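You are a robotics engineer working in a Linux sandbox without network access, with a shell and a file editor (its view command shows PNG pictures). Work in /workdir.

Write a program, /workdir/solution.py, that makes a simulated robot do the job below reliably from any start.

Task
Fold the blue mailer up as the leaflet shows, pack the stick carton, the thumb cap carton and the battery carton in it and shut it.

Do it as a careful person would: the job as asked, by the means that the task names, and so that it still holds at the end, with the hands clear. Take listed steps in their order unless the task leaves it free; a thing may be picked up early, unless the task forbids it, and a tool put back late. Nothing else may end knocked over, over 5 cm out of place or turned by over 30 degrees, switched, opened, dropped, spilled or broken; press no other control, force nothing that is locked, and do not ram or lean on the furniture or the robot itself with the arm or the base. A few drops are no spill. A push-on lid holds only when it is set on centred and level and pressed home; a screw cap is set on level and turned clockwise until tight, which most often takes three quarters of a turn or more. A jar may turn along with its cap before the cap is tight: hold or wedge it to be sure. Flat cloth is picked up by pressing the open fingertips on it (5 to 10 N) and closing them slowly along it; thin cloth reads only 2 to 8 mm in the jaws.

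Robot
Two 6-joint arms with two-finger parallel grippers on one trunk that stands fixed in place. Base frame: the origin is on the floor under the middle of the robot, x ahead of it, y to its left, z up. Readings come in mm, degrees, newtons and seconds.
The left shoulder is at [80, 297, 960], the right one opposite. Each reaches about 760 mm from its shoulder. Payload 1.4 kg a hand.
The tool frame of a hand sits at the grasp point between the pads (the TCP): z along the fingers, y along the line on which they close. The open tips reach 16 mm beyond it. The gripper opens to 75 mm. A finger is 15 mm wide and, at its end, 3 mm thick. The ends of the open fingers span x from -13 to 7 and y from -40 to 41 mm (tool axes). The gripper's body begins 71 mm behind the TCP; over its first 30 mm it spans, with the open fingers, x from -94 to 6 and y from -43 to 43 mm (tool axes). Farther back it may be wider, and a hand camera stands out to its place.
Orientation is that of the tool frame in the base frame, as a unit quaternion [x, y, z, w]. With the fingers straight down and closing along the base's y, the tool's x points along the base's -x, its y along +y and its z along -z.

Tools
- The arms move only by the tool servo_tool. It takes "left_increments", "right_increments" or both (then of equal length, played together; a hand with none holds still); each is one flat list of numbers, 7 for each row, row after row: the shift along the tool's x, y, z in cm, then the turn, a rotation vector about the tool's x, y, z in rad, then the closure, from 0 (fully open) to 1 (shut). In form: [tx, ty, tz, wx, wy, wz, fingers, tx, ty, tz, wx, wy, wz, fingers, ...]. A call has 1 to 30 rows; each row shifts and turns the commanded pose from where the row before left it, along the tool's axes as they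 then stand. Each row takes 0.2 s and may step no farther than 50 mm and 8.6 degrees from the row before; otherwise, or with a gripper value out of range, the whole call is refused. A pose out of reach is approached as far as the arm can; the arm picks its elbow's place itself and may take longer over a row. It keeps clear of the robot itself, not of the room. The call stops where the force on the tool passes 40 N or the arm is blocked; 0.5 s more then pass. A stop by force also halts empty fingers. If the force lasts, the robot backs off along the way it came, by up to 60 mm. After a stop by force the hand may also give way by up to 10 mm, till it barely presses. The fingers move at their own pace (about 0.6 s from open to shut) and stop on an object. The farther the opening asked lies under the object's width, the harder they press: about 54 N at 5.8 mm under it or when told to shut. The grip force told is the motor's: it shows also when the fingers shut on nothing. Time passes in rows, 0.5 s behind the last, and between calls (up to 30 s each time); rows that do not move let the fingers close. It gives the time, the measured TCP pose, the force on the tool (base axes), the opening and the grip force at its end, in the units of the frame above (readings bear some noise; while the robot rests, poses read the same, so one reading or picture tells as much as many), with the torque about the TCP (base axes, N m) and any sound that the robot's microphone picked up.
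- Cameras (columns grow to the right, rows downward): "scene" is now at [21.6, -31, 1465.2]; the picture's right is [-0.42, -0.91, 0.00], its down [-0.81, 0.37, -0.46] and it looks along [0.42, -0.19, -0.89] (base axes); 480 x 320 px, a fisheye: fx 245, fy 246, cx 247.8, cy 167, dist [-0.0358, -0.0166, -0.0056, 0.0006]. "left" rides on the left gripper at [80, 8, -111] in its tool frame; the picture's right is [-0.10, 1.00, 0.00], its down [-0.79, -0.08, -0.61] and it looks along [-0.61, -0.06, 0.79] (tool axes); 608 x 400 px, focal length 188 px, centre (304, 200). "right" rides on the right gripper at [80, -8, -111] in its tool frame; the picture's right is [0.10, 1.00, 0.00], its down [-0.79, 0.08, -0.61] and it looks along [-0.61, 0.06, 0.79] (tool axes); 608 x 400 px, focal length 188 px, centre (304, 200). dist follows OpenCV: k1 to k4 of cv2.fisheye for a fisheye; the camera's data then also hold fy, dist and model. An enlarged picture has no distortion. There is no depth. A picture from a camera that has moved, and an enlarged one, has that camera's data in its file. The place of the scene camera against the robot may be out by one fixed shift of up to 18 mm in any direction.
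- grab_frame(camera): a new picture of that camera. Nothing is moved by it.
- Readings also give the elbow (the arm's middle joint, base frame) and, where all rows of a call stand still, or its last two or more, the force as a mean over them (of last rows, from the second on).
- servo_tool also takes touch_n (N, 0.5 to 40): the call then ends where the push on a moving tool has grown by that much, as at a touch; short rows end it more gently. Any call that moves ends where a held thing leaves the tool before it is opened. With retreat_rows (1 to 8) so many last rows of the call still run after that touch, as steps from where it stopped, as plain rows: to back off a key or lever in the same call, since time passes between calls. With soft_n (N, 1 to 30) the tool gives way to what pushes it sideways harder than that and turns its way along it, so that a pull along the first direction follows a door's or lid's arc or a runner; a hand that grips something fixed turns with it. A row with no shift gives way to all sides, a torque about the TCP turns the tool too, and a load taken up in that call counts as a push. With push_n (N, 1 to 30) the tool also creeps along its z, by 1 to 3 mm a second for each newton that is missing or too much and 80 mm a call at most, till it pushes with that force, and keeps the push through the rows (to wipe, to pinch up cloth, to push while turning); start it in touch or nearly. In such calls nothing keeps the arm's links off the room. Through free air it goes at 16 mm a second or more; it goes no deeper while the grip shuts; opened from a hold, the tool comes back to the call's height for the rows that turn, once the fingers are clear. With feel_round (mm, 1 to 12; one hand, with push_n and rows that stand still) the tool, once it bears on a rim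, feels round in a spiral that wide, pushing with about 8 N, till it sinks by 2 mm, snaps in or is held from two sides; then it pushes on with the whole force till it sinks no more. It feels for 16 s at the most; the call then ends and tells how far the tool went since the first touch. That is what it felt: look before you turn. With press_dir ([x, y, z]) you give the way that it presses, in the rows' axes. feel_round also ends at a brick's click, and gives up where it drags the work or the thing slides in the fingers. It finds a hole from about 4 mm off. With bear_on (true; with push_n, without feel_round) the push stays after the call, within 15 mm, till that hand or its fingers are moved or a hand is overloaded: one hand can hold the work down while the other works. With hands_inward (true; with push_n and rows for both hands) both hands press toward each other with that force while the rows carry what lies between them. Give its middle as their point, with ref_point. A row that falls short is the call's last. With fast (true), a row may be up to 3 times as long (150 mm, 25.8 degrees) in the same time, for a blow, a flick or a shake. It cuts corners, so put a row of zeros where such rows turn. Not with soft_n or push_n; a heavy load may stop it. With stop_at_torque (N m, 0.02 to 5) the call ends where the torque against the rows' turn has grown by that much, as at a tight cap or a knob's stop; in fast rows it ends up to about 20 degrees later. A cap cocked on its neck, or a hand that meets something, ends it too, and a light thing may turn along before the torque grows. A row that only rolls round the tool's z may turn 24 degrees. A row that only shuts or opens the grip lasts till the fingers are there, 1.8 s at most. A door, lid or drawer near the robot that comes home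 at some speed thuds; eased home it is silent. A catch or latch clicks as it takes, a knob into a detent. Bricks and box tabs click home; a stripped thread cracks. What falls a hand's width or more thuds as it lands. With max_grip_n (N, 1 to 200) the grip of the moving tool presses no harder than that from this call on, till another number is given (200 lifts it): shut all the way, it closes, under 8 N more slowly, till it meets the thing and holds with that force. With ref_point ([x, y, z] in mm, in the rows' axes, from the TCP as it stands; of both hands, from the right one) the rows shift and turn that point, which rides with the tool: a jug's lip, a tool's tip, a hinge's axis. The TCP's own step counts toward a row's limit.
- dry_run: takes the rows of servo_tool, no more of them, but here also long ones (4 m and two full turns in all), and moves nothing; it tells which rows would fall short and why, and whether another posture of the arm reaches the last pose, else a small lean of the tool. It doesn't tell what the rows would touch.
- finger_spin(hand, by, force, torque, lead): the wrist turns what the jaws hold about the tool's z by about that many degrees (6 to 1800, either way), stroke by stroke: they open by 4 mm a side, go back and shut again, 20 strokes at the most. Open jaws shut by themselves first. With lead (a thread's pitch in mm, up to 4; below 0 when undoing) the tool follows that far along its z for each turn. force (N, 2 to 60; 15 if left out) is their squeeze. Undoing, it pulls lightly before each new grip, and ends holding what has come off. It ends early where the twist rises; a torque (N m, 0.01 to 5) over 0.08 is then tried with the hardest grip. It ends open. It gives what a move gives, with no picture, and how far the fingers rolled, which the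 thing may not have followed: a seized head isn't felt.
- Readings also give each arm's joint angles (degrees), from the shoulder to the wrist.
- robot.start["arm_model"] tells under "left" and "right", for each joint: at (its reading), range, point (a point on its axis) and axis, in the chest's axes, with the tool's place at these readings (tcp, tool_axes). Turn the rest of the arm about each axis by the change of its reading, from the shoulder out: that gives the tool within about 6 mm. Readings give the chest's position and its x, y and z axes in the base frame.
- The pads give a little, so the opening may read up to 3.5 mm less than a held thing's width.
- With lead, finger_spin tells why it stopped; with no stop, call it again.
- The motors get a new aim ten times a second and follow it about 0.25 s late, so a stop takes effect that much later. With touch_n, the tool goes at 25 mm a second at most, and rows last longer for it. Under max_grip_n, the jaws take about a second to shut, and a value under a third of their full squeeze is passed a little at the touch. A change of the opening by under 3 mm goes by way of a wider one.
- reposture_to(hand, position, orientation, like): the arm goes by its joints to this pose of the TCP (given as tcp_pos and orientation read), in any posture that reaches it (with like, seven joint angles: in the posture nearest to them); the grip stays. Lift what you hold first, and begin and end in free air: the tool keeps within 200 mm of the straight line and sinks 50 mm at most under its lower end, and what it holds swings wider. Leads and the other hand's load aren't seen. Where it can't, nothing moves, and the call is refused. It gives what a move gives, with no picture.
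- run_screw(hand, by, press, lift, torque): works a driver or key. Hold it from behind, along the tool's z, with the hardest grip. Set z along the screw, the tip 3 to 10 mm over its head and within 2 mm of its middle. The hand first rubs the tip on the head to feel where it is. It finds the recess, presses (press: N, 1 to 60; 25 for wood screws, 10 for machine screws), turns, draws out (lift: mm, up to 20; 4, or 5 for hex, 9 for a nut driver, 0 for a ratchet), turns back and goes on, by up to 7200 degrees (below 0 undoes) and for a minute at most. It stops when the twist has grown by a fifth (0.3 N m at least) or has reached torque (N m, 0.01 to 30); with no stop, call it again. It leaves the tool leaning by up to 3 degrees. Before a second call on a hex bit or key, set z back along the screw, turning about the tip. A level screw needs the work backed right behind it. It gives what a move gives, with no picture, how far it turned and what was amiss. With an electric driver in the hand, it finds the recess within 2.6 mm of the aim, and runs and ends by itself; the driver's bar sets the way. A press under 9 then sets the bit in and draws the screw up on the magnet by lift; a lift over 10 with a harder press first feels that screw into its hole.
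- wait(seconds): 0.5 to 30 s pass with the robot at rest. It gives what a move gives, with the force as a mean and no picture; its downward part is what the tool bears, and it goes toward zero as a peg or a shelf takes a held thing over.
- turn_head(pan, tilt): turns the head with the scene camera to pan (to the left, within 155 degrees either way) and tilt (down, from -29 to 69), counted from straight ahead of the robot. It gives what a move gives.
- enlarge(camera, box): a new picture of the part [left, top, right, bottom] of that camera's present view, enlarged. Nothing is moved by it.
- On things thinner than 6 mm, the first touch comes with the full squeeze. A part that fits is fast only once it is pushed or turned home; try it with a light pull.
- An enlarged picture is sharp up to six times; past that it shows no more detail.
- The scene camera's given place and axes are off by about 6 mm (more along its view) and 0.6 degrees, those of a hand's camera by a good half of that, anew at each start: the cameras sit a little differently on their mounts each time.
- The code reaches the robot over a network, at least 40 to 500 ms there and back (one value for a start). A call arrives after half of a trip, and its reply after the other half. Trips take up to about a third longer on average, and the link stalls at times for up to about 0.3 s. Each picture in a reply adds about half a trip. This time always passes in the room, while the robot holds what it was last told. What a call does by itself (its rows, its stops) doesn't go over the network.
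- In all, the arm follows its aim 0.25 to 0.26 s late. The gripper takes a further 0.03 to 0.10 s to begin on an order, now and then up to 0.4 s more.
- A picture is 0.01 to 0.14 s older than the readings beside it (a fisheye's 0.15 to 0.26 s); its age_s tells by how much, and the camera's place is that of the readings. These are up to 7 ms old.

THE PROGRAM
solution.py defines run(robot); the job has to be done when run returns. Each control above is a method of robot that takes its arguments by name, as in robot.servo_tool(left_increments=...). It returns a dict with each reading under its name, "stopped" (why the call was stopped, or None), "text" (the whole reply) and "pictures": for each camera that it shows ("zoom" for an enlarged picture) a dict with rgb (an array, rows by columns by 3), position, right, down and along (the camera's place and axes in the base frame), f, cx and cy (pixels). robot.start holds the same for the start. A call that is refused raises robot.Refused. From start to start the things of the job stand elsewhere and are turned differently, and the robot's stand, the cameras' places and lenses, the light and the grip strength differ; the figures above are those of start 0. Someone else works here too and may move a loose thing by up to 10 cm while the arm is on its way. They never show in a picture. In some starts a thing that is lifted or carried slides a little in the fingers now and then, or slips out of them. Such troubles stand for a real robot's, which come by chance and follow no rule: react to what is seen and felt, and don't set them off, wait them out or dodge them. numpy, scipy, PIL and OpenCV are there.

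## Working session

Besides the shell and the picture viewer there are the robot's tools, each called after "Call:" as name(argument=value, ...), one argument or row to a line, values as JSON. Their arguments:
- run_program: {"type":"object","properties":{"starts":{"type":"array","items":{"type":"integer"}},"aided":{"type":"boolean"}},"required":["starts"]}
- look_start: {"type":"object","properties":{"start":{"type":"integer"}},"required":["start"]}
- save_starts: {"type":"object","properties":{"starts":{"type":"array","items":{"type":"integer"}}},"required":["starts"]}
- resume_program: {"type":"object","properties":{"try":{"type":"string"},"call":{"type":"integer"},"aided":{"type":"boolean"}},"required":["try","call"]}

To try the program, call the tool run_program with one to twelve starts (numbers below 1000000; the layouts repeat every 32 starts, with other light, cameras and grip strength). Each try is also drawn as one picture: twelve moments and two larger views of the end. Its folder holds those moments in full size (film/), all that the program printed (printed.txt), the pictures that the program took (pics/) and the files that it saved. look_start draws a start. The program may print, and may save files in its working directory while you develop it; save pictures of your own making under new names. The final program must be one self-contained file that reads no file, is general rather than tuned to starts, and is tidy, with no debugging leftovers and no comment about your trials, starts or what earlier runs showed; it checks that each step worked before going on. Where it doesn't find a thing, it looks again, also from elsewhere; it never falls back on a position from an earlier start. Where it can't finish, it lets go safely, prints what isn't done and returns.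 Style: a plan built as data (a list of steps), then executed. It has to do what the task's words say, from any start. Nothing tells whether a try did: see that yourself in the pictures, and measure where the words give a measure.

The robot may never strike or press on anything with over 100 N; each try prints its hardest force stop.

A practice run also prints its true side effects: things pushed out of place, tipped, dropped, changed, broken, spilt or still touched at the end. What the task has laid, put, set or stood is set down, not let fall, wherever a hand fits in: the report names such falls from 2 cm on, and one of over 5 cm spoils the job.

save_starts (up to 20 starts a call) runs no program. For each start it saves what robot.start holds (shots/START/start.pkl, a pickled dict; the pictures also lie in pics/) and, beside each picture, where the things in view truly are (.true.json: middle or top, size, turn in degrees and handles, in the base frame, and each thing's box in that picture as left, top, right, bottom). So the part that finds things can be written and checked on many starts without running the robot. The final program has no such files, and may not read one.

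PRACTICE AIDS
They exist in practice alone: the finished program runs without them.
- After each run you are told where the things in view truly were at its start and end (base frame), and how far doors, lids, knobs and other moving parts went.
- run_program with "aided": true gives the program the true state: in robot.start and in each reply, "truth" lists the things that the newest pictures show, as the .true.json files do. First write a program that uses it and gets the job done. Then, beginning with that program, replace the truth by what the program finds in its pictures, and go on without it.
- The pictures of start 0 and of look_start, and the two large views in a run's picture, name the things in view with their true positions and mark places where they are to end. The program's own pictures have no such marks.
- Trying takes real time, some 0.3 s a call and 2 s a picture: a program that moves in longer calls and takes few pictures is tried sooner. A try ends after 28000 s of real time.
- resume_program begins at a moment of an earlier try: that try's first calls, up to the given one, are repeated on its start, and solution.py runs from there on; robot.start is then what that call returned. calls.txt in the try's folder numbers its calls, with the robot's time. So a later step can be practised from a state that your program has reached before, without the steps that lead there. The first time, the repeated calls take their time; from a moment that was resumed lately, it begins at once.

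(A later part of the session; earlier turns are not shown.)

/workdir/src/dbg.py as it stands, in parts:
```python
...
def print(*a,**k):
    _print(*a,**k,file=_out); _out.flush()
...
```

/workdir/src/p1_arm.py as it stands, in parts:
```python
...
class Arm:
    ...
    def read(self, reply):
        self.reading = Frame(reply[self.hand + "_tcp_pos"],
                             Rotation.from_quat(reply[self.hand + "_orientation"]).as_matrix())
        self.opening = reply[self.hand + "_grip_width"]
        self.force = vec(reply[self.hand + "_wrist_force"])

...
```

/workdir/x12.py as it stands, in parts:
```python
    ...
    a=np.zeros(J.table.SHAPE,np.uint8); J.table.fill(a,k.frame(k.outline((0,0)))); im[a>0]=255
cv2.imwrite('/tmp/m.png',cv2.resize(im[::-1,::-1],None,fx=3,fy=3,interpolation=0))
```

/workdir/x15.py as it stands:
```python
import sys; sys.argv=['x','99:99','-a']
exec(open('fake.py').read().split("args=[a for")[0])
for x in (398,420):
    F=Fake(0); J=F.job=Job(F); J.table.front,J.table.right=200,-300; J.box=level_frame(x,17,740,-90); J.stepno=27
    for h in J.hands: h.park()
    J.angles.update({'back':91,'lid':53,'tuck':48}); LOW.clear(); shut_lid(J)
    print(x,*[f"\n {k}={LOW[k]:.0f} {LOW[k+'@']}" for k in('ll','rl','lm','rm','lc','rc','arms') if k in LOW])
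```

```bash
cd /workdir
python3 - <<'E'
import glob,cv2,numpy as np
rows=[]
ims=[]
for s in range(160,172):
    z=sorted(glob.glob(f'runs/109_start{s}/pics/*_zoom.png'))[-1]
    im=cv2.imread(z); h,w=im.shape[:2]
    im=cv2.resize(im[h//6:h-h//6,w//6:w-w//6],(300,300)); cv2.putText(im,str(s),(5,22),0,0.7,(0,0,255),2); ims.append(im)
cv2.imwrite('/tmp/m.png',np.vstack([np.hstack(ims[i:i+4]) for i in (0,4,8)]))
E
sed -n '205,268p' runs/109_start163/calls.txt | awk '{printf "%s:%s:%s ",$1,$2,substr($4,1,5)}'; echo; ls runs/109_start163/pics | grep png | tail -22 | tr '\n' ' '; sed -n '/^def astride/,/^def open_wide/p' src/p6_fold.py; sed -n 1,17p src/p6_fold.py
```

```text
205:569.0:servo 206:572.9:servo 207:573.1:enlar 208:575.4:servo 209:576.7:servo 210:583.5:servo 211:584.4:servo 212:592.1:servo 213:594.7:servo 214:595.6:servo 215:599.0:servo 216:602.9:servo 217:604.4:servo 218:606.0:servo 219:606.2:enlar 220:609.9:servo 221:612.5:servo 222:615.4:servo 223:619.5:servo 224:621.0:servo 225:622.6:servo 226:623.7:servo 227:625.2:servo 228:626.8:servo 229:627.0:enlar 230:636.4:servo 231:637.9:servo 232:639.2:servo 233:645.6:servo 234:647.5:servo 235:649.0:servo 236:653.0:servo 237:653.2:enlar 238:655.2:servo 239:656.5:servo 240:663.3:servo 241:664.2:servo 242:671.1:servo 243:673.6:servo 244:674.5:servo 245:675.4:servo 246:677.0:servo 247:681.3:servo 248:682.9:servo 249:684.4:servo 250:687.3:servo 251:691.4:servo 252:693.0:servo 253:694.5:servo 254:694.7:enlar 255:704.4:servo 256:705.9:servo 257:707.5:servo 258:710.6:servo 259:710.8:enlar 260:712.9:servo 261:718.8:servo 262:720.8:servo 263:723.3:servo 264:726.2:servo 265:730.5:servo 266:734.5:servo 267:737.4:servo 268:743.3:servo 
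150_left.png 152_zoom.png 158_zoom.png 167_zoom.png 169_zoom.png 181_zoom.png 183_zoom.png 195_zoom.png 203_zoom.png 210_zoom.png 214_zoom.png 220_zoom.png 227_zoom.png 232_zoom.png 236_zoom.png 240_zoom.png 246_zoom.png 259_zoom.png 269_zoom.png 278_zoom.png 296_zoom.png 302_zoom.png def astride(hand, pitch, width, height, force=(-3, 0, -2), opening=None):
    """The fingers astride the side wall, this far apart, the outer pad on its outside."""
    return hand.aim((89.7, -4, height), side_axes(pitch), width if opening is None else opening, force,
                    (0, -width / 2, 16))


def loosen_side(job, hand, hold):
    """While the other hand lifts the mailer, get under the side flap; bend it up so that it stays off the table."""
    holder, wall = hand.other, f"{hand.name} wall"
    steady(job, hand, hold)
    above, low, *under = way_under_side(hand, 6.5)
    job.body.move({holder.name: [holder.holding(), holder.holding(0, 30 * Z, y=8).slowly(8)],
                   hand.name: hand.reach([above])})
    hand.go([low, *under])
    holder.go([holder.holding(0, 5 * Z).slowly(8), holder.holding().slowly(), holder.holding(hold.force)])
    job.angles[wall] = 12
    job.look({wall: (0, 25)})
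    hand.go([under_side(hand, angle) for angle in range(12, 61, 6)], step=12)
    hand.go([under_side(hand, angle, 0, 0) for angle in range(50, 9, -10)] + [low, above])
    job.angles[wall] = 25
    job.look({wall: (0, 50)})


def roll_side(job, hand, hold):
    """Raise the outer wall and roll the inner wall down over the ears; the back wall leans the lid out of its way."""
    holder = hand.other
    if hold is BACK_EAR:
        if holder.hold is not hold:
            raise_back(job, holder)
        hand.relieve(hold)
        holder.go([by_ear(holder, wall, force=13) for wall in (87, 84, 82)])
    else:
        steady(job, hand, hold)
    if hand.name in job.curled:
        first = np.clip(job.angles[f"{hand.name} wall"] - 14, 20, 70)
        hand.go(hand.reach([by_outside(hand, first, 70), by_outside(hand, first).slowly(10)]))
        raising = [by_outside(hand, angle, force=2) for angle in np.arange(first, 91, 6)]
    else:
        hand.go(hand.reach(way_under_side(hand, 8)))
        raising = ([under_side(hand, angle) for angle in range(12, 73, 6)]
                   + [under_side(hand, *pose) for pose in ((78, 30), (84, 60), (97, 60))])
    hand.go(raising + [astride(hand, *pose) for pose in ((50, 60, 52), (40, 58, 42), (25, 49, 38), (10, 38, 28),
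                                                         (3, 34, 22), (0, 34, 12, (-1, 0, -3)))], step=12)
    holder.bear_down()
    lock_side(job, hand)


def lock_side(job, hand):
    """Squeeze the double wall, draw the inner wall down and press on the top till the tab clicks into its slot."""
    def on_top(height, force=0, y=-10):
        return hand.aim((84, y, height), turned(ALONG, y=20, x=18), 0, -force * Z, (3, 0, 16))

    clicks = job.body.clicks
    hand.go([astride(hand, 0, width, 20, -X) for width in (26, 18)] + [astride(hand, 0, 11, 20, STILL, 0)] * 5, grip=26)
    if hand.arm.opening > 2 * BOARD:
        job.curled.add(hand.name)
    for height in (13, 10):
        if hand.arm.opening > SIDE_WALL.thickness + 2.5:
            hand.go([astride(hand, 0, width, height, STILL) for width in (30, 30, 30, 20)]
                    + [astride(hand, 0, 11, height, STILL, 0)] * 5, grip=FULL_GRIP)
    for slack, start, press, grips in ((13, 24, 15, (6, 11, 17, 25)), (18, 24, 15, (6, 11, 17, 25)),
                                       (15, 34, 18, (10, 20)), (15, 38, 20, (15, 25))):
        if job.body.clicks > clicks or not hand.pinches(SIDE_WALL.thickness):
            break
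        hand.go([astride(hand, 0, 10, height, STILL, opening)
                 for height, opening in ((18, 0), (18, slack), (20, slack))])
        hand.go([astride(hand, 0, 10, start, STILL, opening) for opening in (slack, 0, 0, 0, 0, 0)]
                + [astride(hand, 0, 10, start - drop, -min(1, 0.2 + drop / 15) * press * Z, 0)
                   for drop in (2, 5, 8, 11, 13, 14, 14)], grip=grips[0])
        for grip in grips[1:]:
            if job.body.clicks == clicks:
                hand.go([hand.arm.aim] * 3, grip=grip)
    hand.go([astride(hand, 0, 10, 13, STILL, opening) for opening in (0, 25, 25, 25, 25)]
            + [astride(hand, 0, 10, 100, STILL, 25).shifted(job.box.R @ Y * -25)], grip=FULL_GRIP)
    hand.go([on_top(100, y=-25), on_top(86), on_top(75, 2).slowly()] + [on_top(75, 25)] * 3
            + [on_top(75), on_top(110)])
    job.angles.update({f"{hand.name} {panel}": 90 for panel in ("wall", "top", "inner", "front ear", "back ear")})
    job.look({f"{hand.name} wall": (30, 95)})


def open_wide(job):
# ------------------------------------------------------- folding the mailer

ON_BASE = Hold((62, 10, 3), turned(ALONG, y=43), 20, 60, touch=HEEL)
BEHIND_CREASE = Hold((58, 116, 3), turned(ALONG, y=30, x=1.5), 22, OPENING, touch=(7, 37.5, 16),
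                     way=((0, 0, 90), (0, 0, 12)))
ON_SIDE = Hold((158, 0, 3), turned(ALONG, y=38), 22, 70, touch=(6, 0, 15))
ON_RIM = Hold((83, -22, 72.5), turned(ACROSS, x=22, y=24), 20, 0, touch=HEEL, narrow=True,
              way=((26, 0, 70), (8, 0, 25), (0, 0, 9)))
FRONT_TOP = Hold((40, -53, 71.5), turned(ALONG, y=28), 3, 40, BOARD, touch=(0, 1.5, -6), way=((0, 0, 90), (0, 0, 40)))
FRONT_END = Hold((54, -51.5, 51), turned(ALONG, y=40), 12, 40, BOARD, way=((90, -15, 110), (0, 0, 70), (0, 0, 35)))
FRONT_CORNER = Hold((52, -51.5, 60), turned(ALONG, y=53), 18, 36, BOARD, way=((110, 0, 60), (35, 0, 40), (10, 0, 22)))
BACK_EAR = Hold((85, 26.5, 39.5), turned(ACROSS, x=46), 15, 36, BOARD, way=((0, -60, 67),))
SIDE_WALL = Hold((84.8, -3, 38), turned(ACROSS, x=37, y=2), 14, 40, 9.5,
                 way=((80, -40, 110), (0, -20, 70), (0, 0, 40)))

SHUTTING = {"back": (78, 94), "lid": (-10, 95), "tuck": (40, 110)}
```

View /tmp/m.png

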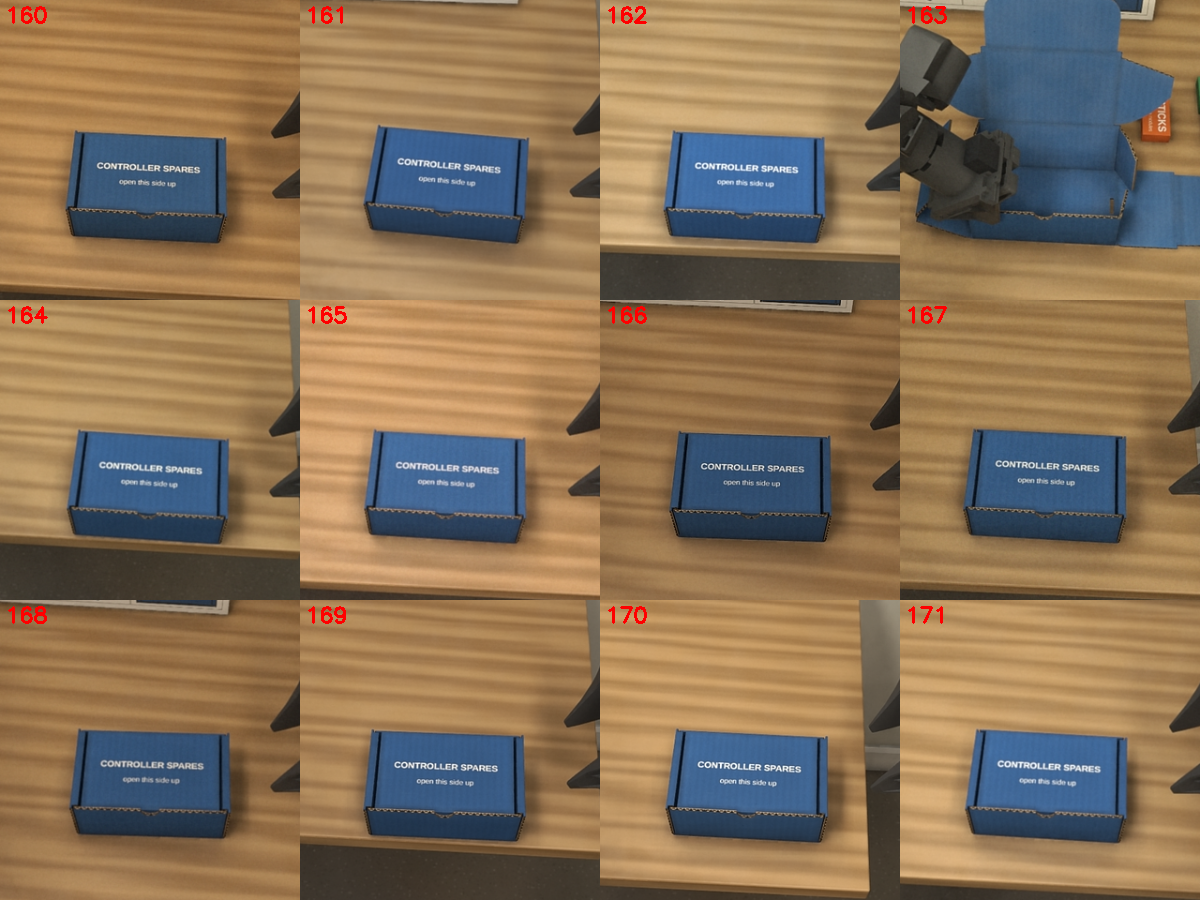

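```bash
cd /workdir && python3 - <<'E'
import glob,cv2,numpy as np
ims=[]
for s in range(160,172):
    if s==163: continue
    zs=sorted(glob.glob(f'runs/109_start{s}/pics/*_zoom.png'))
    im=cv2.imread(zs[-7]); h,w=im.shape[:2]
    im=cv2.resize(im[h//4:h-h//8,w//5:w-w//5],(240,240)); cv2.putText(im,str(s),(5,22),0,0.7,(0,0,255),2); ims.append(im)
ims.append(ims[0]*0)
cv2.imwrite('/tmp/m.png',np.vstack([np.hstack(ims[i:i+6]) for i in (0,6)]))
ims=[]
for n in (220,227,232,236,240,246,259,269,278,296):
    im=cv2.imread(f'runs/109_start163/pics/{n}_zoom.png'); h,w=im.shape[:2]
    im=cv2.resize(im[h//6:h-h//10,:w-w//5],(320,300)); cv2.putText(im,str(n),(5,22),0,0.7,(0,0,255),2); ims.append(im)
cv2.imwrite('/tmp/m2.png',np.vstack([np.hstack(ims[i:i+5]) for i in (0,5)]))
E
grep -n enlarge runs/109_start163/calls.txt | tail -12 | cut -d' ' -f1-2 | cut -d: -f2 | tr '\n' ';'; sed -n '/^def by_ear/,/^def astride/p' src/p6_fold.py
```

```text
179 478.4;184 499.9;190 522.4;195 535.9;198 544.4;202 558.2;207 573.1;219 606.2;229 627.0;237 653.2;254 694.7;259 710.8;def by_ear(hand, wall, opening=0, force=0, back=0):
    """The fingers about a back ear, the back wall being raised by this angle."""
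    slope = hinge((0, 51.5, 1.5), X, wall - 90)
    R = slope.R @ BACK_EAR.R
    return hand.aim(slope(BACK_EAR.point) - back * R[:, 2], R, opening, -force * Z)


def raise_back(job, hand):
    """Pinch a back ear and pull the back wall upright by it."""
    steady(job, hand, FRONT_END, {"back": (40, 95)})
    first = job.angles["back"]
    hand.begin(BACK_EAR)
    hand.go(hand.reach([by_ear(hand, first, 36, back=back) for back in (70, 40)]) + [by_ear(hand, first, 36).slowly(10)]
            + [by_ear(hand, first, opening) for opening in (25, 12, 0, 0, 0)], grip=FULL_GRIP)
    hand.go([by_ear(hand, wall, force=(wall - first) / 4) for wall in np.linspace(first, 90, 6)])
    hand.bear_down()
    hand.other.release()
    job.angles.update({"back": 88, f"{hand.name} back ear": 90})
    job.look({"back": (50, 100), "front": (60, 100)})


def side_axes(pitch):
    return turned(ACROSS, x=np.interp(pitch, (50, 55), (37, 28)), y=pitch)


def under_side(hand, angle, opening=0, force=1.5, out=0, up=0):
    """A fingertip under the side flap, which is raised by this angle."""
    radius = np.interp(angle, (20, 70, 97), (116, 110, 103))
    return hand.aim((88.2 + radius * cos(angle) + out, -3, 1.5 + radius * sin(angle) + up),
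                    side_axes(np.interp(angle, (35, 70), (55, 50))), opening,
                    force * vec(-sin(angle), 0, cos(angle)), (0, opening / 2, 16))


def way_under_side(hand, angle):
    """From above to under the side flap, at the height that belongs to this angle."""
    return [under_side(hand, angle, 0, 0, out, up).slowly(step)
            for out, up, step in ((72, 60, 30), (64, 12, 12), (57, 0, 4), (0, 0, 9))]


def by_outside(hand, angle, back=0, force=0):
    """The outer pad of the open fingers on the outer wall, which is raised by this angle."""
    R, out = side_axes(55), vec(sin(angle), 0, -cos(angle))
    point = vec(88.2 + 50 * cos(angle), -4, 1.5 + 50 * sin(angle)) + 1.5 * out
    return hand.aim(point - back * R[:, 2], R, OPENING, -force * out, (0, -OPENING / 2, 16))


def astride(hand, pitch, width, height, force=(-3, 0, -2), opening=None):
```

View /tmp/m.png

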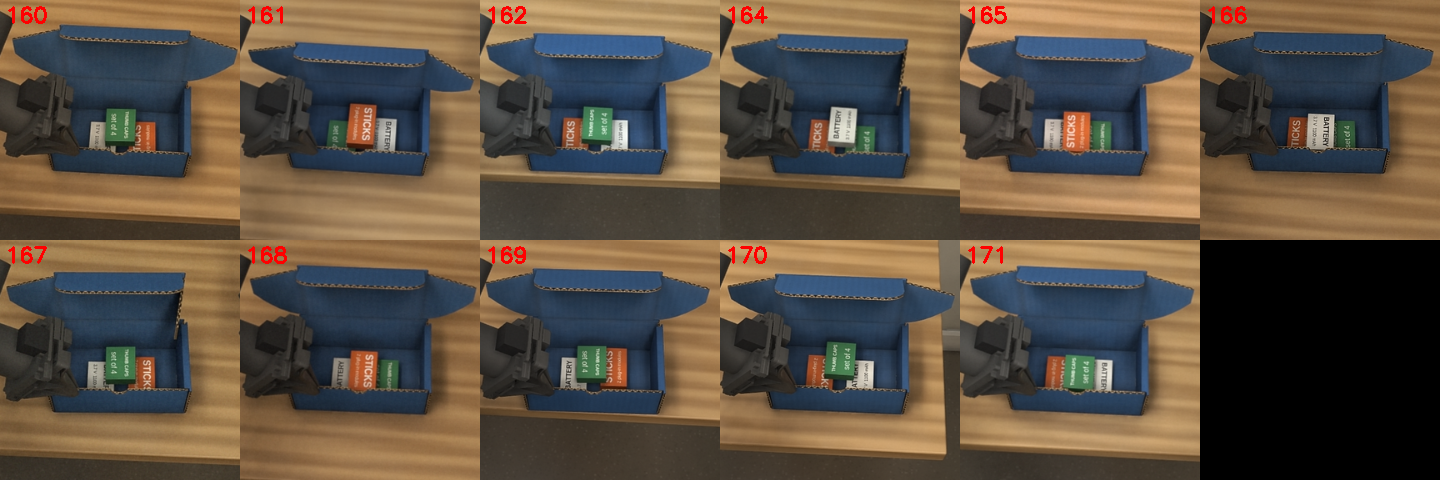

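View /tmp/m2.png

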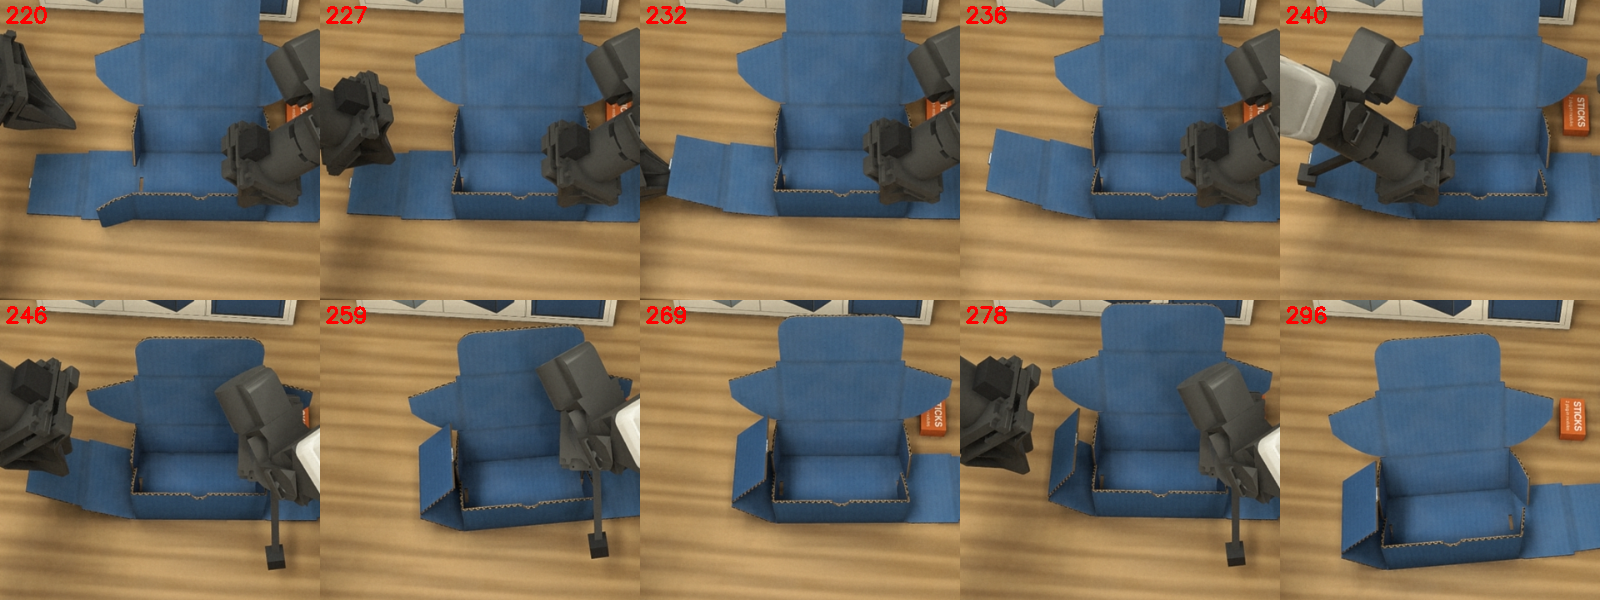

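```bash
cd /workdir && ls runs/109_start163/film | tr '\n' ' '; echo; sed -n '207,268p' runs/109_start163/calls.txt | awk 'NR>1{printf "%s:%.1f ",$1,$2-p} {p=$2}'; echo; python3 - <<'E'
import glob,re
for d in ('runs/108_start131','runs/108_start130'):
    L=open(d+'/log.txt').read().split('\n'); T={int(l.split()[0]):float(l.split()[1]) for l in open(d+'/calls.txt') if l[0].isdigit()}
    on=False
    for l in L:
        if l.startswith('14 '): on=True
        if on:
            m=re.match(r'\s+(\d+) [lr] ',l)
            print((f'{T[int(m[1])]-T[int(m[1])-1]:.1f}' if m else ''),l.strip()[:150])
        if l.startswith('15 '): break
E
echo; grep -h -A3 "!" runs/10[5-8]_start*/log.txt | grep "! failed" | sed -E 's/ *! failed [0-9]+ //; s/\[.*//' | cut -c1-70 | sort | uniq -c | sort -rn | head -14
```

```text
00_0s.png 01_21s.png 02_64s.png 03_99s.png 04_125s.png 05_151s.png 06_212s.png 07_314s.png 08_435s.png 09_544s.png 10_636s.png 11_743s.png 
208:2.3 209:1.3 210:6.8 211:0.9 212:7.7 213:2.6 214:0.9 215:3.4 216:3.9 217:1.5 218:1.6 219:0.2 220:3.7 221:2.6 222:2.9 223:4.1 224:1.5 225:1.6 226:1.1 227:1.5 228:1.6 229:0.2 230:9.4 231:1.5 232:1.3 233:6.4 234:1.9 235:1.5 236:4.0 237:0.2 238:2.0 239:1.3 240:6.8 241:0.9 242:6.9 243:2.5 244:0.9 245:0.9 246:1.6 247:4.3 248:1.6 249:1.5 250:2.9 251:4.1 252:1.6 253:1.5 254:0.2 255:9.7 256:1.5 257:1.6 258:3.1 259:0.2 260:2.1 261:5.9 262:2.0 263:2.5 264:2.9 265:4.3 266:4.0 267:2.9 268:5.9 
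 14 set the back wall upright c211 1177s  M(407,19,1)
2.0 212 r bear_down  [-1. -1. -4.] F [-2.  1. 13.] w2.2 M(407,19,1)
1.3 213 r roll_side  [ 2.  0. -5.] F [ 0. -2. 12.] w2.2 M(408,19,1) BW=83
1.8 215 l roll_side  [-1.  1.  3.] F [ 1.  1. -3.] w0.0 M(408,19,1) LOW=20
2.4 217 l roll_side  [-4.  1.  3.] F [ 1. -0.  2.] w33.8 M(403,14,5) LBE=90 LIW=71 LOW=90 LWT=88 RBE=94
1.0 218 r bear_down  [ 1.  0. -4.] F [-2. -1. 13.] w2.2 M(403,14,5) BW=91
2.1 219 l lock_side  [-2.  2.  1.] F [-5.  5. -6.] w9.4 M(402,15,4) LFE=90 LIW=110 LWT=70
1.2 220 l lock_side  [-2.  2.  1.] F [-1.  1. -2.] w13.3 M(402,15,4)
 >> 221 heard: click
4.1 221 l lock_side  [-4. -3.  2.] F [ 1. -0. 20.] w10.1 M(402,15,4) LIW=91 LWT=89
3.0 222 l lock_side  [0. 1. 2.] F [-1.  1. -2.] w25.2 M(402,15,4)
1.4 224 l lock_side  [-1.  0.  4.] F [ 0.  0. -2.] w0.0 M(402,15,4)
 look 225 e(-1,2,0) LOW=91/90
 15 roll the left wall over c225 1265s  M(402,15,4)
 14 set the back wall upright c182 1041s  M(414,5,-2)
2.2 183 r bear_down  [ 1. -1. -2.] F [-0.  0. 12.] w2.0 M(414,5,-2)
1.2 184 r roll_side  [ 3.  0. -2.] F [ 1. -4. 13.] w2.0 M(414,5,-2) BW=83
0.8 186 l roll_side  [ 1. -0. -1.] F [ 1.  2. -2.] w0.0 M(415,5,-1)
3.1 188 l roll_side  [-5.  1.  2.] F [ 2. -2.  4.] w33.2 M(409,0,3) LBE=90 LFE=90 LIW=72 LOW=90 LWT=88 RBE=95
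1.0 189 r bear_down  [ 1.  0. -2.] F [ 1.  1. 12.] w2.0 M(409,0,3) BW=90
2.0 190 l lock_side  [-2.  4. -1.] F [-3.  3. -5.] w9.5 M(410,1,2) LIW=110 LWT=70
1.2 191 l lock_side  [-2.  2. -1.] F [-1.  0. -3.] w13.5 M(410,1,2)
 >> 192 heard: click
3.7 192 l lock_side  [-4. -2.  0.] F [-1. -3. 20.] w9.5 M(410,2,2) LIW=94 LWT=86
3.0 193 l lock_side  [-0.  2. -1.] F [-1.  2. -2.] w25.2 M(410,2,2)
1.3 195 l lock_side  [ 0.  1. -0.] F [-0. -0. -2.] w0.0 M(410,2,2)
 look 196 e(-0,1,0) LOW=91/90
 15 roll the left wall over c196 1157s  M(410,2,2)

     17 the battery carton is not where it was 
      7 the pad has slipped over the front wall's edge 
      7 a pose was out of reach 
      5 the fingertips have slid off the card 
      4 the battery carton is out of reach 
      3 the stick carton is not where it was 
      2 stopped in row 3 (left hand): the force on the tool passed its limit a
      2 stopped in row 13 (right hand): the force on the tool passed its limit
      1 the thumb cap carton is not in the fingers 
      1 the fingers have not got the tuck flap 
      1 the battery carton is not in the fingers 
```

```bash
cd /workdir && awk '/^14 /{f=1} /^16 /{f=0} f' runs/107_start125/log.txt | cut -c1-160 | head -50; for d in runs/10[678]_start*; do awk '/^14 /{f=1} /^15 /{f=0} f' $d/log.txt | grep "l roll_side" | sed -n 2p | cut -c10-150; done | head -34
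```

```text
14 set the back wall upright c216 1071s  M(408,25,0) 
      217 r bear_down  [-0. -0. -4.] F [-0. -1. 12.] w2.1 M(408,25,0) 
      218 r roll_side  [ 1.  1. -4.] F [ 1. -3. 13.] w2.1 M(408,25,0) BW=83
      220 l roll_side  [ 1.  0. -1.] F [ 0.  1. -1.] w0.0 M(408,25,1) 
      222 l roll_side  [-3.  5.  4.] F [ 4. -3.  7.] w32.2 M(403,19,5) LBE=91 LIW=72 LOW=90 LWT=88 RBE=95
      223 r bear_down  [-0.  1. -4.] F [-0. -0. 14.] w2.1 M(403,19,5) BW=91 LFE=90 LIW=67
      224 l lock_side  [-0.  6. -1.] F [-4.  5. -5.] w9.3 M(403,21,5) LIW=110 LWT=70
      225 l lock_side  [-1.  5. -0.] F [-1.  1. -2.] w13.3 M(403,21,5) 
   >> 226 heard: click
      226 l lock_side  [0. 3. 5.] F [ 1. -4. 24.] w9.9 M(403,21,5) LIW=92 LWT=89
      227 l lock_side  [1. 3. 0.] F [1. 2. 0.] w25.3 M(403,22,4) 
      229 l lock_side  [1. 2. 1.] F [-1. -0. -2.] w0.0 M(403,22,4) 
    look 230 e(-1,1,-0) LOW=91/90
15 roll the left wall over c230 1134s  M(403,22,4) 
      232 l take  [ 2.  1. -2.] F [-2.  1.  1.] w8.8 M(403,22,4) 
      233 l bear_down  [ 2. -1. -3.] F [-0. -1. 16.] w8.8 M(403,22,4) 
      234 r release  [1. 2. 0.] F [-1.  2. -1.] w25.1 M(403,22,4) RBE=82
    look 235 e(-1,2,1) 
      237 r loosen_side  [ 1.  0. -2.] F [ 0.  1. -2.] w0.0 M(401,21,5) t8 
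      238 l loosen_side  [ 6. -1. -3.] F [ 2. -5. 18.] w8.7 M(403,25,5) RIW=5 ROW=10 RWT=6
    look 239 e(-1,3,0) ROW=12/10
      240 r loosen_side  [-1.  2.  1.] F [1. 2. 0.] w0.0 M(404,25,5) ROW=57
      241 r loosen_side  [ 2.  1. -2.] F [-1.  0. -2.] w0.0 M(404,25,5) RIW=1 RWT=1
    look 242 e(-1,2,-0) ROW=24/57
 l roll_side  [-4.  5.  3.] F [ 3. -4.  6.] w34.1 M(404,12,5) LBE=90 LIW=71 LOW=90 LWT=88 RBE=94
 l roll_side  [-5.  2.  3.] F [ 2. -0.  6.] w33.7 M(403,11,5) LBE=90 LIW=75 LOW=90 LWT=85 RBE=95
 l roll_side  [-6. -0.  3.] F [ 2. -2.  7.] w33.8 M(396,17,6) LBE=91 LIW=70 LOW=90 LWT=90 RBE=96
 l roll_side  [-5.  4.  3.] F [ 2. -3.  8.] w33.9 M(403,16,4) LBE=90 LFE=90 LIW=72 LOW=90 LWT=87 RBE=94
 l roll_side  [-5.  2.  3.] F [ 1. -1.  6.] w34.2 M(400,11,6) LBE=90 LIW=71 LOW=90 LWT=88 RBE=96
 l roll_side  [-6.  3.  4.] F [ 2. -1.  5.] w34.1 M(403,20,6) LBE=90 LIW=71 LOW=90 LWT=88 RBE=95
 l roll_side  [-6.  1.  2.] F [ 2. -2.  9.] w32.0 M(403,3,4) LBE=92 LIW=77 LOW=90 LWT=84 RBE=95
 l roll_side  [-6.  2.  3.] F [ 2. -2.  3.] w34.6 M(407,3,4) LBE=90 LIW=72 LOW=90 LWT=87 RBE=96
 l roll_side  [-6.  2.  2.] F [ 2. -2.  4.] w33.9 M(404,9,5) LBE=91 LIW=73 LOW=90 LWT=87 RBE=97
 l roll_side  [-6.  0.  3.] F [ 0. -0.  2.] w36.9 M(409,5,5) LBE=90 LIW=75 LOW=90 LWT=82 RBE=94
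 l roll_side  [-5.  4.  5.] F [ 3. -2.  6.] w33.8 M(400,15,2) FW=84 LBE=94 LFE=92 LIW=88 LOW=90 LWT=70 RBE=94
 l roll_side  [-6.  1.  2.] F [-0.  1.  2.] w34.3 M(400,10,6) LBE=90 LIW=72 LOW=90 LWT=87 RBE=95
 l roll_side  [-5.  1.  3.] F [ 2. -1.  6.] w33.8 M(400,17,4) LBE=91 LIW=70 LOW=90 LWT=89 RBE=94
 l roll_side  [-4.  4.  3.] F [ 1. -1.  6.] w33.1 M(403,12,4) LBE=90 LIW=78 LOW=90 LWT=82 RBE=93
 l roll_side  [-5.  2.  5.] F [ 2. -2.  7.] w34.3 M(398,19,6) LBE=90 LIW=72 LOW=90 LWT=87 RBE=95
 l roll_side  [-3.  3.  4.] F [ 2. -2.  5.] w33.3 M(398,18,5) LBE=90 LFE=90 LIW=81 LOW=90 LWT=79 RBE=95
 l roll_side  [-5.  1.  3.] F [ 2. -3.  9.] w34.2 M(404,8,5) LBE=91 LIW=72 LOW=90 LWT=87 RBE=96
 l roll_side  [-5.  3.  2.] F [ 3. -3.  8.] w33.9 M(401,17,5) LBE=91 LIW=70 LOW=90 LWT=89 RBE=94
 l roll_side  [-3.  5.  4.] F [ 4. -3.  7.] w32.2 M(403,19,5) LBE=91 LIW=72 LOW=90 LWT=88 RBE=95
 l roll_side  [-5.  2.  3.] F [ 2. -2.  5.] w34.0 M(409,11,2) LBE=90 LIW=78 LOW=90 LWT=82 RBE=94
 l roll_side  [-6.  3.  2.] F [ 1. -1.  4.] w33.8 M(405,6,5) LBE=91 LIW=72 LOW=90 LWT=88 RBE=96
 l roll_side  [-5.  3.  4.] F [ 3. -2.  6.] w34.6 M(404,10,3) LBE=95 LIW=70 LOW=91 LWT=88 RBE=94
 l roll_side  [-5. -2.  2.] F [ 3. -2.  5.] w33.8 M(404,20,4) LBE=91 LFE=95 LIW=76 LOW=90 LWT=84 RBE=96
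 l roll_side  [-3. -0.  4.] F [ 3. -1.  6.] w33.4 M(401,21,5) LBE=91 LIW=71 LOW=90 LWT=88 RBE=95
 l roll_side  [-6.  0.  3.] F [ 6. -2.  9.] w33.8 M(400,13,5) LBE=90 LIW=71 LOW=90 LWT=89 RBE=95
 l roll_side  [-5.  1.  2.] F [ 2. -2.  4.] w33.2 M(409,0,3) LBE=90 LFE=90 LIW=72 LOW=90 LWT=88 RBE=95
 l roll_side  [-4.  1.  3.] F [ 1. -0.  2.] w33.8 M(403,14,5) LBE=90 LIW=71 LOW=90 LWT=88 RBE=94
 l roll_side  [-4.  2.  3.] F [ 1. -1.  5.] w33.7 M(402,19,6) LBE=90 LIW=73 LOW=90 LWT=86 RBE=96
 l roll_side  [-4.  1.  3.] F [ 2. -3.  4.] w34.0 M(401,11,5) LBE=90 LIW=78 LOW=90 LWT=82 RBE=96
 l roll_side  [-5.  2.  2.] F [ 3. -1.  7.] w31.8 M(396,20,4) LBE=95 LIW=80 LOW=91 LWT=81 RBE=94
 l roll_side  [-3.  5.  4.] F [ 3. -1.  8.] w32.3 M(400,13,4) LBE=91 LIW=73 LOW=90 LWT=88 RBE=95
 l roll_side  [-5.  1.  3.] F [ 3. -1.  7.] w34.2 M(397,8,4) LBE=93 LFE=91 LIW=71 LOW=90 LWT=88 RBE=95
 l roll_side  [-3.  3.  4.] F [ 3. -3.  6.] w34.2 M(400,10,4) LBE=89 LFE=92 LIW=80 LOW=89 LWT=79 RBE=94
 l roll_side  [-4.  2.  2.] F [ 2. -1.  4.] w33.8 M(402,8,2) LBE=90 LIW=72 LOW=90 LWT=87 RBE=94
```

```bash
cd /workdir && python3 - <<'E'
import glob,cv2,numpy as np
ims=[cv2.resize(cv2.imread(f'runs/109_start163/pics/{n}_zoom.png'),(520,520)) for n in (246,259,278)]
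cv2.imwrite('/tmp/m2.png',np.hstack(ims))
E
ls runs/109_start163/pics | sed -n '/^246/,$p' | tr '\n' ' '; head -c 600 runs/109_start163/pics/259_zoom.json; echo; ls -la runs/109_start163 | head; head -3 runs/109_start163/calls.txt; ls /workdir
```

```text
246_zoom.json 246_zoom.png 259_zoom.json 259_zoom.png 269_zoom.json 269_zoom.png 278_zoom.json 278_zoom.png 296_zoom.json 296_zoom.png 302_zoom.json 302_zoom.png {"position": [29.1, 4.1, 1466.1], "right": [0.0535, -0.9986, 0.0], "down": [-0.882, -0.0472, -0.4688], "along": [0.4682, 0.025, -0.8833], "f": 701.9, "cx": 232.4, "cy": 301.5, "age_s": 0.194}
total 1548
drwxr-xr-x   4 agent agent    4096 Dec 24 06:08 .
drwxr-xr-x 201 agent agent    4096 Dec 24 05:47 ..
-rw-r--r--   1 agent agent    5855 Jan  1  1970 calls.txt
drwxr-xr-x   2 agent agent    4096 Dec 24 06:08 film
-rw-r--r--   1 agent agent 1459653 Jan  1  1970 film.png
drwxr-xr-x   2 agent agent    4096 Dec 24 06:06 pics
-rw-r--r--   1 agent agent     391 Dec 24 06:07 printed.txt
-rw-r--r--   1 agent agent   93814 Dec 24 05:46 solution.py
1 3.2 s servo_tool
2 4.8 s servo_tool
3 6.3 s servo_tool
__pycache__
cal.pkl
dev
dryb.pkl
ds.py
e1.py
e10.py
e11.py
e2.py
e3.py
e9.py
ed.py
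ev.py
f.png
fake.py
force.py
keep
last.sh
lay.txt
m.png
mk.sh
mont.py
old
pics
rect.png
rect_raw.png
rep.py
runs
shots
solution.py
src
start0
unused.py
x
x1.py
x10.py
x11.py
x12.py
x13.py
x14.py
x15.py
x16.py
x2.py
x3.py
x4.py
x5.py
x6.py
x7.py
x8.py
x9.py
zs.sh
```

View /tmp/m2.png

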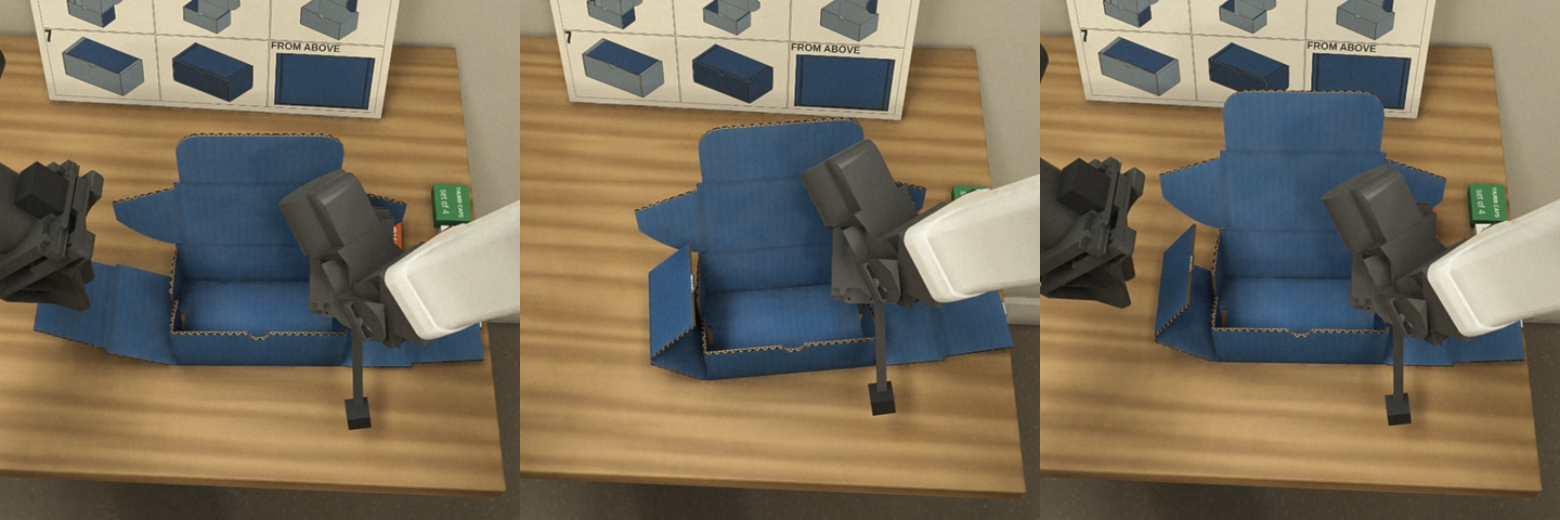

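```bash
cd /workdir; grep -n "def save_state" -A16 src/dbg.py | cut -c1-220; sed -n '/^def solve_joints/,/^def gravity/p' src/p0_geom.py; sed -n '/^def chest_clearance/,/^$/p' src/p*.py; grep -h ">>" runs/10[0-8]_start*/log.txt | grep -v "heard" | sed -E 's/ *>> [0-9]+ //; s/row [0-9]+//g' | cut -c1-125 | sort | uniq -c | sort -rn | head -12; grep -h "out of reach" runs/*/log.txt runs/*/printed.txt 2>/dev/null | awk 'length>170' | head -3 | cut -c1-420
```

```text
42:def save_state(job,i):
43-    import io
44-    b=job.body; keep=b.reply,b.wide; b.reply=None
45-    if b.wide: b.wide=copy.copy(b.wide); b.wide.rgb=np.zeros(b.wide.rgb.shape,np.uint8); b.wide.blue=b.wide.red=None
46-    bd,hp=job.backdrop,job.head_poses; job.head_poses=None
47-    if bd: job.backdrop=copy.copy(bd); job.backdrop.rgb=cv2.imencode('.jpg',np.uint8(np.clip(bd.rgb,0,255)))[1]; job.backdrop.blue=job.backdrop.red=None
48-    f=io.BytesIO(); _P(f).dump((job,SPY.n,i,DBG)); b.reply,b.wide=keep; job.backdrop,job.head_poses=bd,hp
49-    open(f'st_{i}.pkl','wb').write(zlib.compress(f.getvalue()))
50-DBG={'off':np.zeros(3)}
51-def box_err(job):
52-    t=tthing('blue mailer')
53-    if not t: return ''
54-    e=(job.box.p-DBG['off']-t['centre'])@job.box.R
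55-    return f"e({e[0]:.0f},{e[1]:.0f},{wrap(heading(job.box.R[:,0])-t['yaw']):.0f})"
56-_look=Job.look
57-def look(job,doubts=(),*a,**k):
58-    r=_look(job,doubts,*a,**k)
def solve_joints(hand, tool):
    """Joint angles for a tool frame, and how far (degrees) they stay from their limits."""
    s = HANDS[hand]
    wrist = tool(-WRIST_TO_TCP) - shoulder(hand)
    yaw = heading(wrist)
    M = turn(-Z * yaw) @ tool.R
    pitch = wrap(np.degrees(np.arctan2(M[0, 2], M[2, 2])) - 120) + 120
    side = -np.degrees(np.arcsin(np.clip(M[1, 2], -1, 1)))
    roll = np.degrees(np.arctan2(M[1, 0], M[1, 1]))
    r, z = np.hypot(*wrist[:2]) - 20 - 74 * sin(pitch), wrist[2] - 74 * cos(pitch)
    upper, fore, span = 264.0, 252.24, np.hypot(r, z)
    bend = np.arccos(np.clip((span ** 2 - upper ** 2 - fore ** 2) / (2 * upper * fore), -1, 1))
    lift = np.degrees(np.arctan2(r, z) - np.arctan2(fore * np.sin(bend), upper + fore * np.cos(bend)))
    elbow = np.degrees(bend) + 13.76
    q = vec(-s * yaw, lift, elbow, pitch - lift - elbow, 90 - s * side, -s * roll)
    margin = min(88 - abs(q[3]), 88 - abs(side), 118 - abs(roll), 175 - elbow, (upper + fore - span) / 2)
    return q, margin


HAND_POINTS = np.array([(0, 0, 10), (88, 0, -124), (-70, 0, -85), (-44, 0, -130), (-20, 45, -65), (-20, -45, -65),
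                        -WRIST_TO_TCP])
HAND_RADII = vec(0, 3, 24, 15, 0, 0, 15)


def chest_clearance(tool):
    """How far (mm) the hand stays from the robot's chest."""
    points = tool(HAND_POINTS)
    return (np.hypot(np.maximum(points[:, 0] - 135, 0), np.maximum(points[:, 2] - 875, 0)) - 42 - HAND_RADII).min()


def joint_torques(points, axes, at, force):
    return np.cross(axes, at - points) @ force / 1000


def gravity_torques(tool, points, axes):
def chest_clearance(tool):
    """How far (mm) the hand stays from the robot's chest."""
    points = tool(HAND_POINTS)
    return (np.hypot(np.maximum(points[:, 0] - 135, 0), np.maximum(points[:, 2] - 875, 0)) - 42 - HAND_RADII).min()

     24 stopped in  (right hand): the held thing left the tool; the commanded pose is now the measured one
     22 stopped in  (right hand): the arm was blocked (hand on something outside); the commanded pose is now the measured 
     12 stopped in  (left hand): the held thing left the tool; the commanded pose is now the measured one
      9 left hand out of reach, approached as far as the arm can:  (: joint 4 at its end (1 is at the shoulder); short
      6 right hand out of reach, approached as far as the arm can:  (: joint 4 at its end (1 is at the shoulder); shor
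      4 stopped in  (left hand): the force on the tool passed its limit at 40 N (the readings are from after the stop); the
      4 stopped in  (left hand): the force on the tool passed its limit at 40 N (the readings are from after the stop); th
      3 right hand out of reach, approached as far as the arm can:  (: joint 4 at its end (1 is at the shoulder); sh
      3 left hand out of reach, approached as far as the arm can:  (: the arm would meet the robot's body; short by 19
      2 the right wrist leant on something, up to 10 N
      2 stopped in  (right hand): the force on the tool passed its limit at 40 N (the readings are from after the stop); t
      2 right hand out of reach, approached as far as the arm can:  (: the arm would meet the robot's body; short by 2
```

```bash
cd /workdir && grep -n "def load_state" -A12 src/dbg.py | cut -c1-200; grep -n "class _P\|class _U" -A4 src/dbg.py | cut -c1-200; grep -n "pkl" src/dbg.py x15.py | cut -c1-220; grep -H -A2 "was blocked\|left the tool" runs/10[5-8]_start*/log.txt | grep -v ">>\|^--" | grep -E " [lr] [a-z_]+  |failed" | sed -E 's/runs.(10._start[0-9]+).log.txt-/\1/' | awk '{print $1,$3,$4,$5,$6,$7,$8,$9,$10,$11,$12}' | cut -c1-110 | head -30; grep -H "out of reach" runs/10[5-7]_start*/log.txt | cut -c1-200 | head
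```

```text
36:class _P(pickle.Pickler):
37-    def persistent_id(s,o):
38-        if isinstance(o,Spy): return 'spy'
39-        if isinstance(o,Hold): return [k for k,v in globals().items() if v is o][0]
40:class _U(pickle.Unpickler):
41-    def persistent_load(s,p): return SPY if p=='spy' else globals()[p]
42-def save_state(job,i):
43-    import io
44-    b=job.body; keep=b.reply,b.wide; b.reply=None
src/dbg.py:49:    open(f'st_{i}.pkl','wb').write(zlib.compress(f.getvalue()))
106_start110 r lower [ 3. -3. -0.] F [ 5. -3.
106_start110 failed 60 the battery carton is not in the fingers
106_start110 l fold_wing [2. 5. 3.] F [ 4. -3. 1.]
106_start110 l fold_wing [ 1. -2. -1.] F [-2. -4. 0.]
106_start64 r tuck_in [ 4. -5. -5.] F [ 0. -3.
106_start64 r tuck_in [ 3. 1. -3.] F [ 0. -2.
107_start103 r tuck_in [ 2. -5. -2.] F [-1. 5. 0.]
107_start103 r shut_lid [ 7. -9. -7.] F [ 2. -1.
107_start111 r tuck_in [ 4. -5. -4.] F [-0. 2. 2.]
107_start111 r shut_lid [ 8. -6. -7.] F [ 2. -1.
107_start122 r fold_tuck [ 0. -8. 3.] F [ 2. -4.
107_start122 r fold_tuck [ 7. 3. -5.] F [ 0. -2.
107_start125 r fold_tuck [ 1. -12. -3.] F [ 2. -5.
107_start125 r fold_tuck [ 8. 4. -3.] F [ 1. -0.
107_start68 r tuck_in [-0. -3. -1.] F [ 2. -2. 3.]
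107_start68 r tuck_in [-1. -3. 3.] F [-0. 1. 2.] w41.4
107_start83 l overfold_front [-4. 17. 1.] F [ 0. 2. -1.]
107_start83 l bear_down [-2. 16. -1.] F [ 2. 1. 12.]
108_start125 r bend_tuck [ 0. -12. -3.] F [ 3. -5.
108_start125 r bend_tuck [ 7. 7. -4.] F [ 3. -1.
108_start145 l overfold_front [-3. 24. 4.] F [0. 1. 0.] w2.8
108_start145 l bear_down [-1. 23. 1.] F [-0. -1. 11.] w2.8
108_start145 r bend_tuck [ 2. -7. -0.] F [ 1. -0.
108_start145 r bend_tuck [ 6. 2. -3.] F [ 1. -0.
108_start145 r tuck_in [ 3. 1. -1.] F [-0. -1. 3.]
108_start145 r tuck_in [ 2. 4. -1.] F [-0. -2. 3.]
108_start150 l overfold_front [-1. 11. -5.] F [-0. -0. -1.] w2.5
108_start150 l bear_down [ 0. 9. -8.] F [-0. 2. 11.]
108_start150 r bend_tuck [-1. -6. 6.] F [ 2. -3. 2.]
108_start150 r bend_tuck [ 8. 2. -7.] F [ 2. -1.
runs/106_start111/log.txt:   >> 120 left hand out of reach, approached as far as the arm can: row 1 (row 1: joint 4 at its end (1 is at the shoulder); short
runs/106_start111/log.txt:  ! failed 120 a pose was out of reach ['lift_front:1435', '_go3:2082'] M(437,64,-2) 
runs/106_start111/log.txt:   >> 124 left hand out of reach, approached as far as the arm can: row 4 (row 4: joint 4 at its end (1 is at the shoulder); short
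runs/106_start111/log.txt:   >> 134 left hand out of reach, approached as far as the arm can: row 27 (row 27: joint 4 at its end (1 is at the shoulder); sho
runs/106_start111/log.txt:  ! failed 134 a pose was out of reach ['lift_front:1432', '_go3:2082'] M(426,76,-3) FW=38
runs/106_start111/log.txt:   >> 138 left hand out of reach, approached as far as the arm can: row 5 (row 5: joint 4 at its end (1 is at the shoulder); short
runs/106_start111/log.txt:   >> 149 left hand out of reach, approached as far as the arm can: row 1 (row 1: joint 4 at its end (1 is at the shoulder); short
runs/106_start111/log.txt:  ! failed 149 a pose was out of reach ['lift_front:1435', '_go3:2082'] M(421,87,-4) FW=15
runs/106_start111/log.txt:   >> 153 left hand out of reach, approached as far as the arm can: row 4 (row 4: joint 4 at its end (1 is at the shoulder); short
runs/106_start111/log.txt:   >> 164 left hand out of reach, approached as far as the arm can: row 2 (row 2: joint 4 at its end (1 is at the shoulder); short
```

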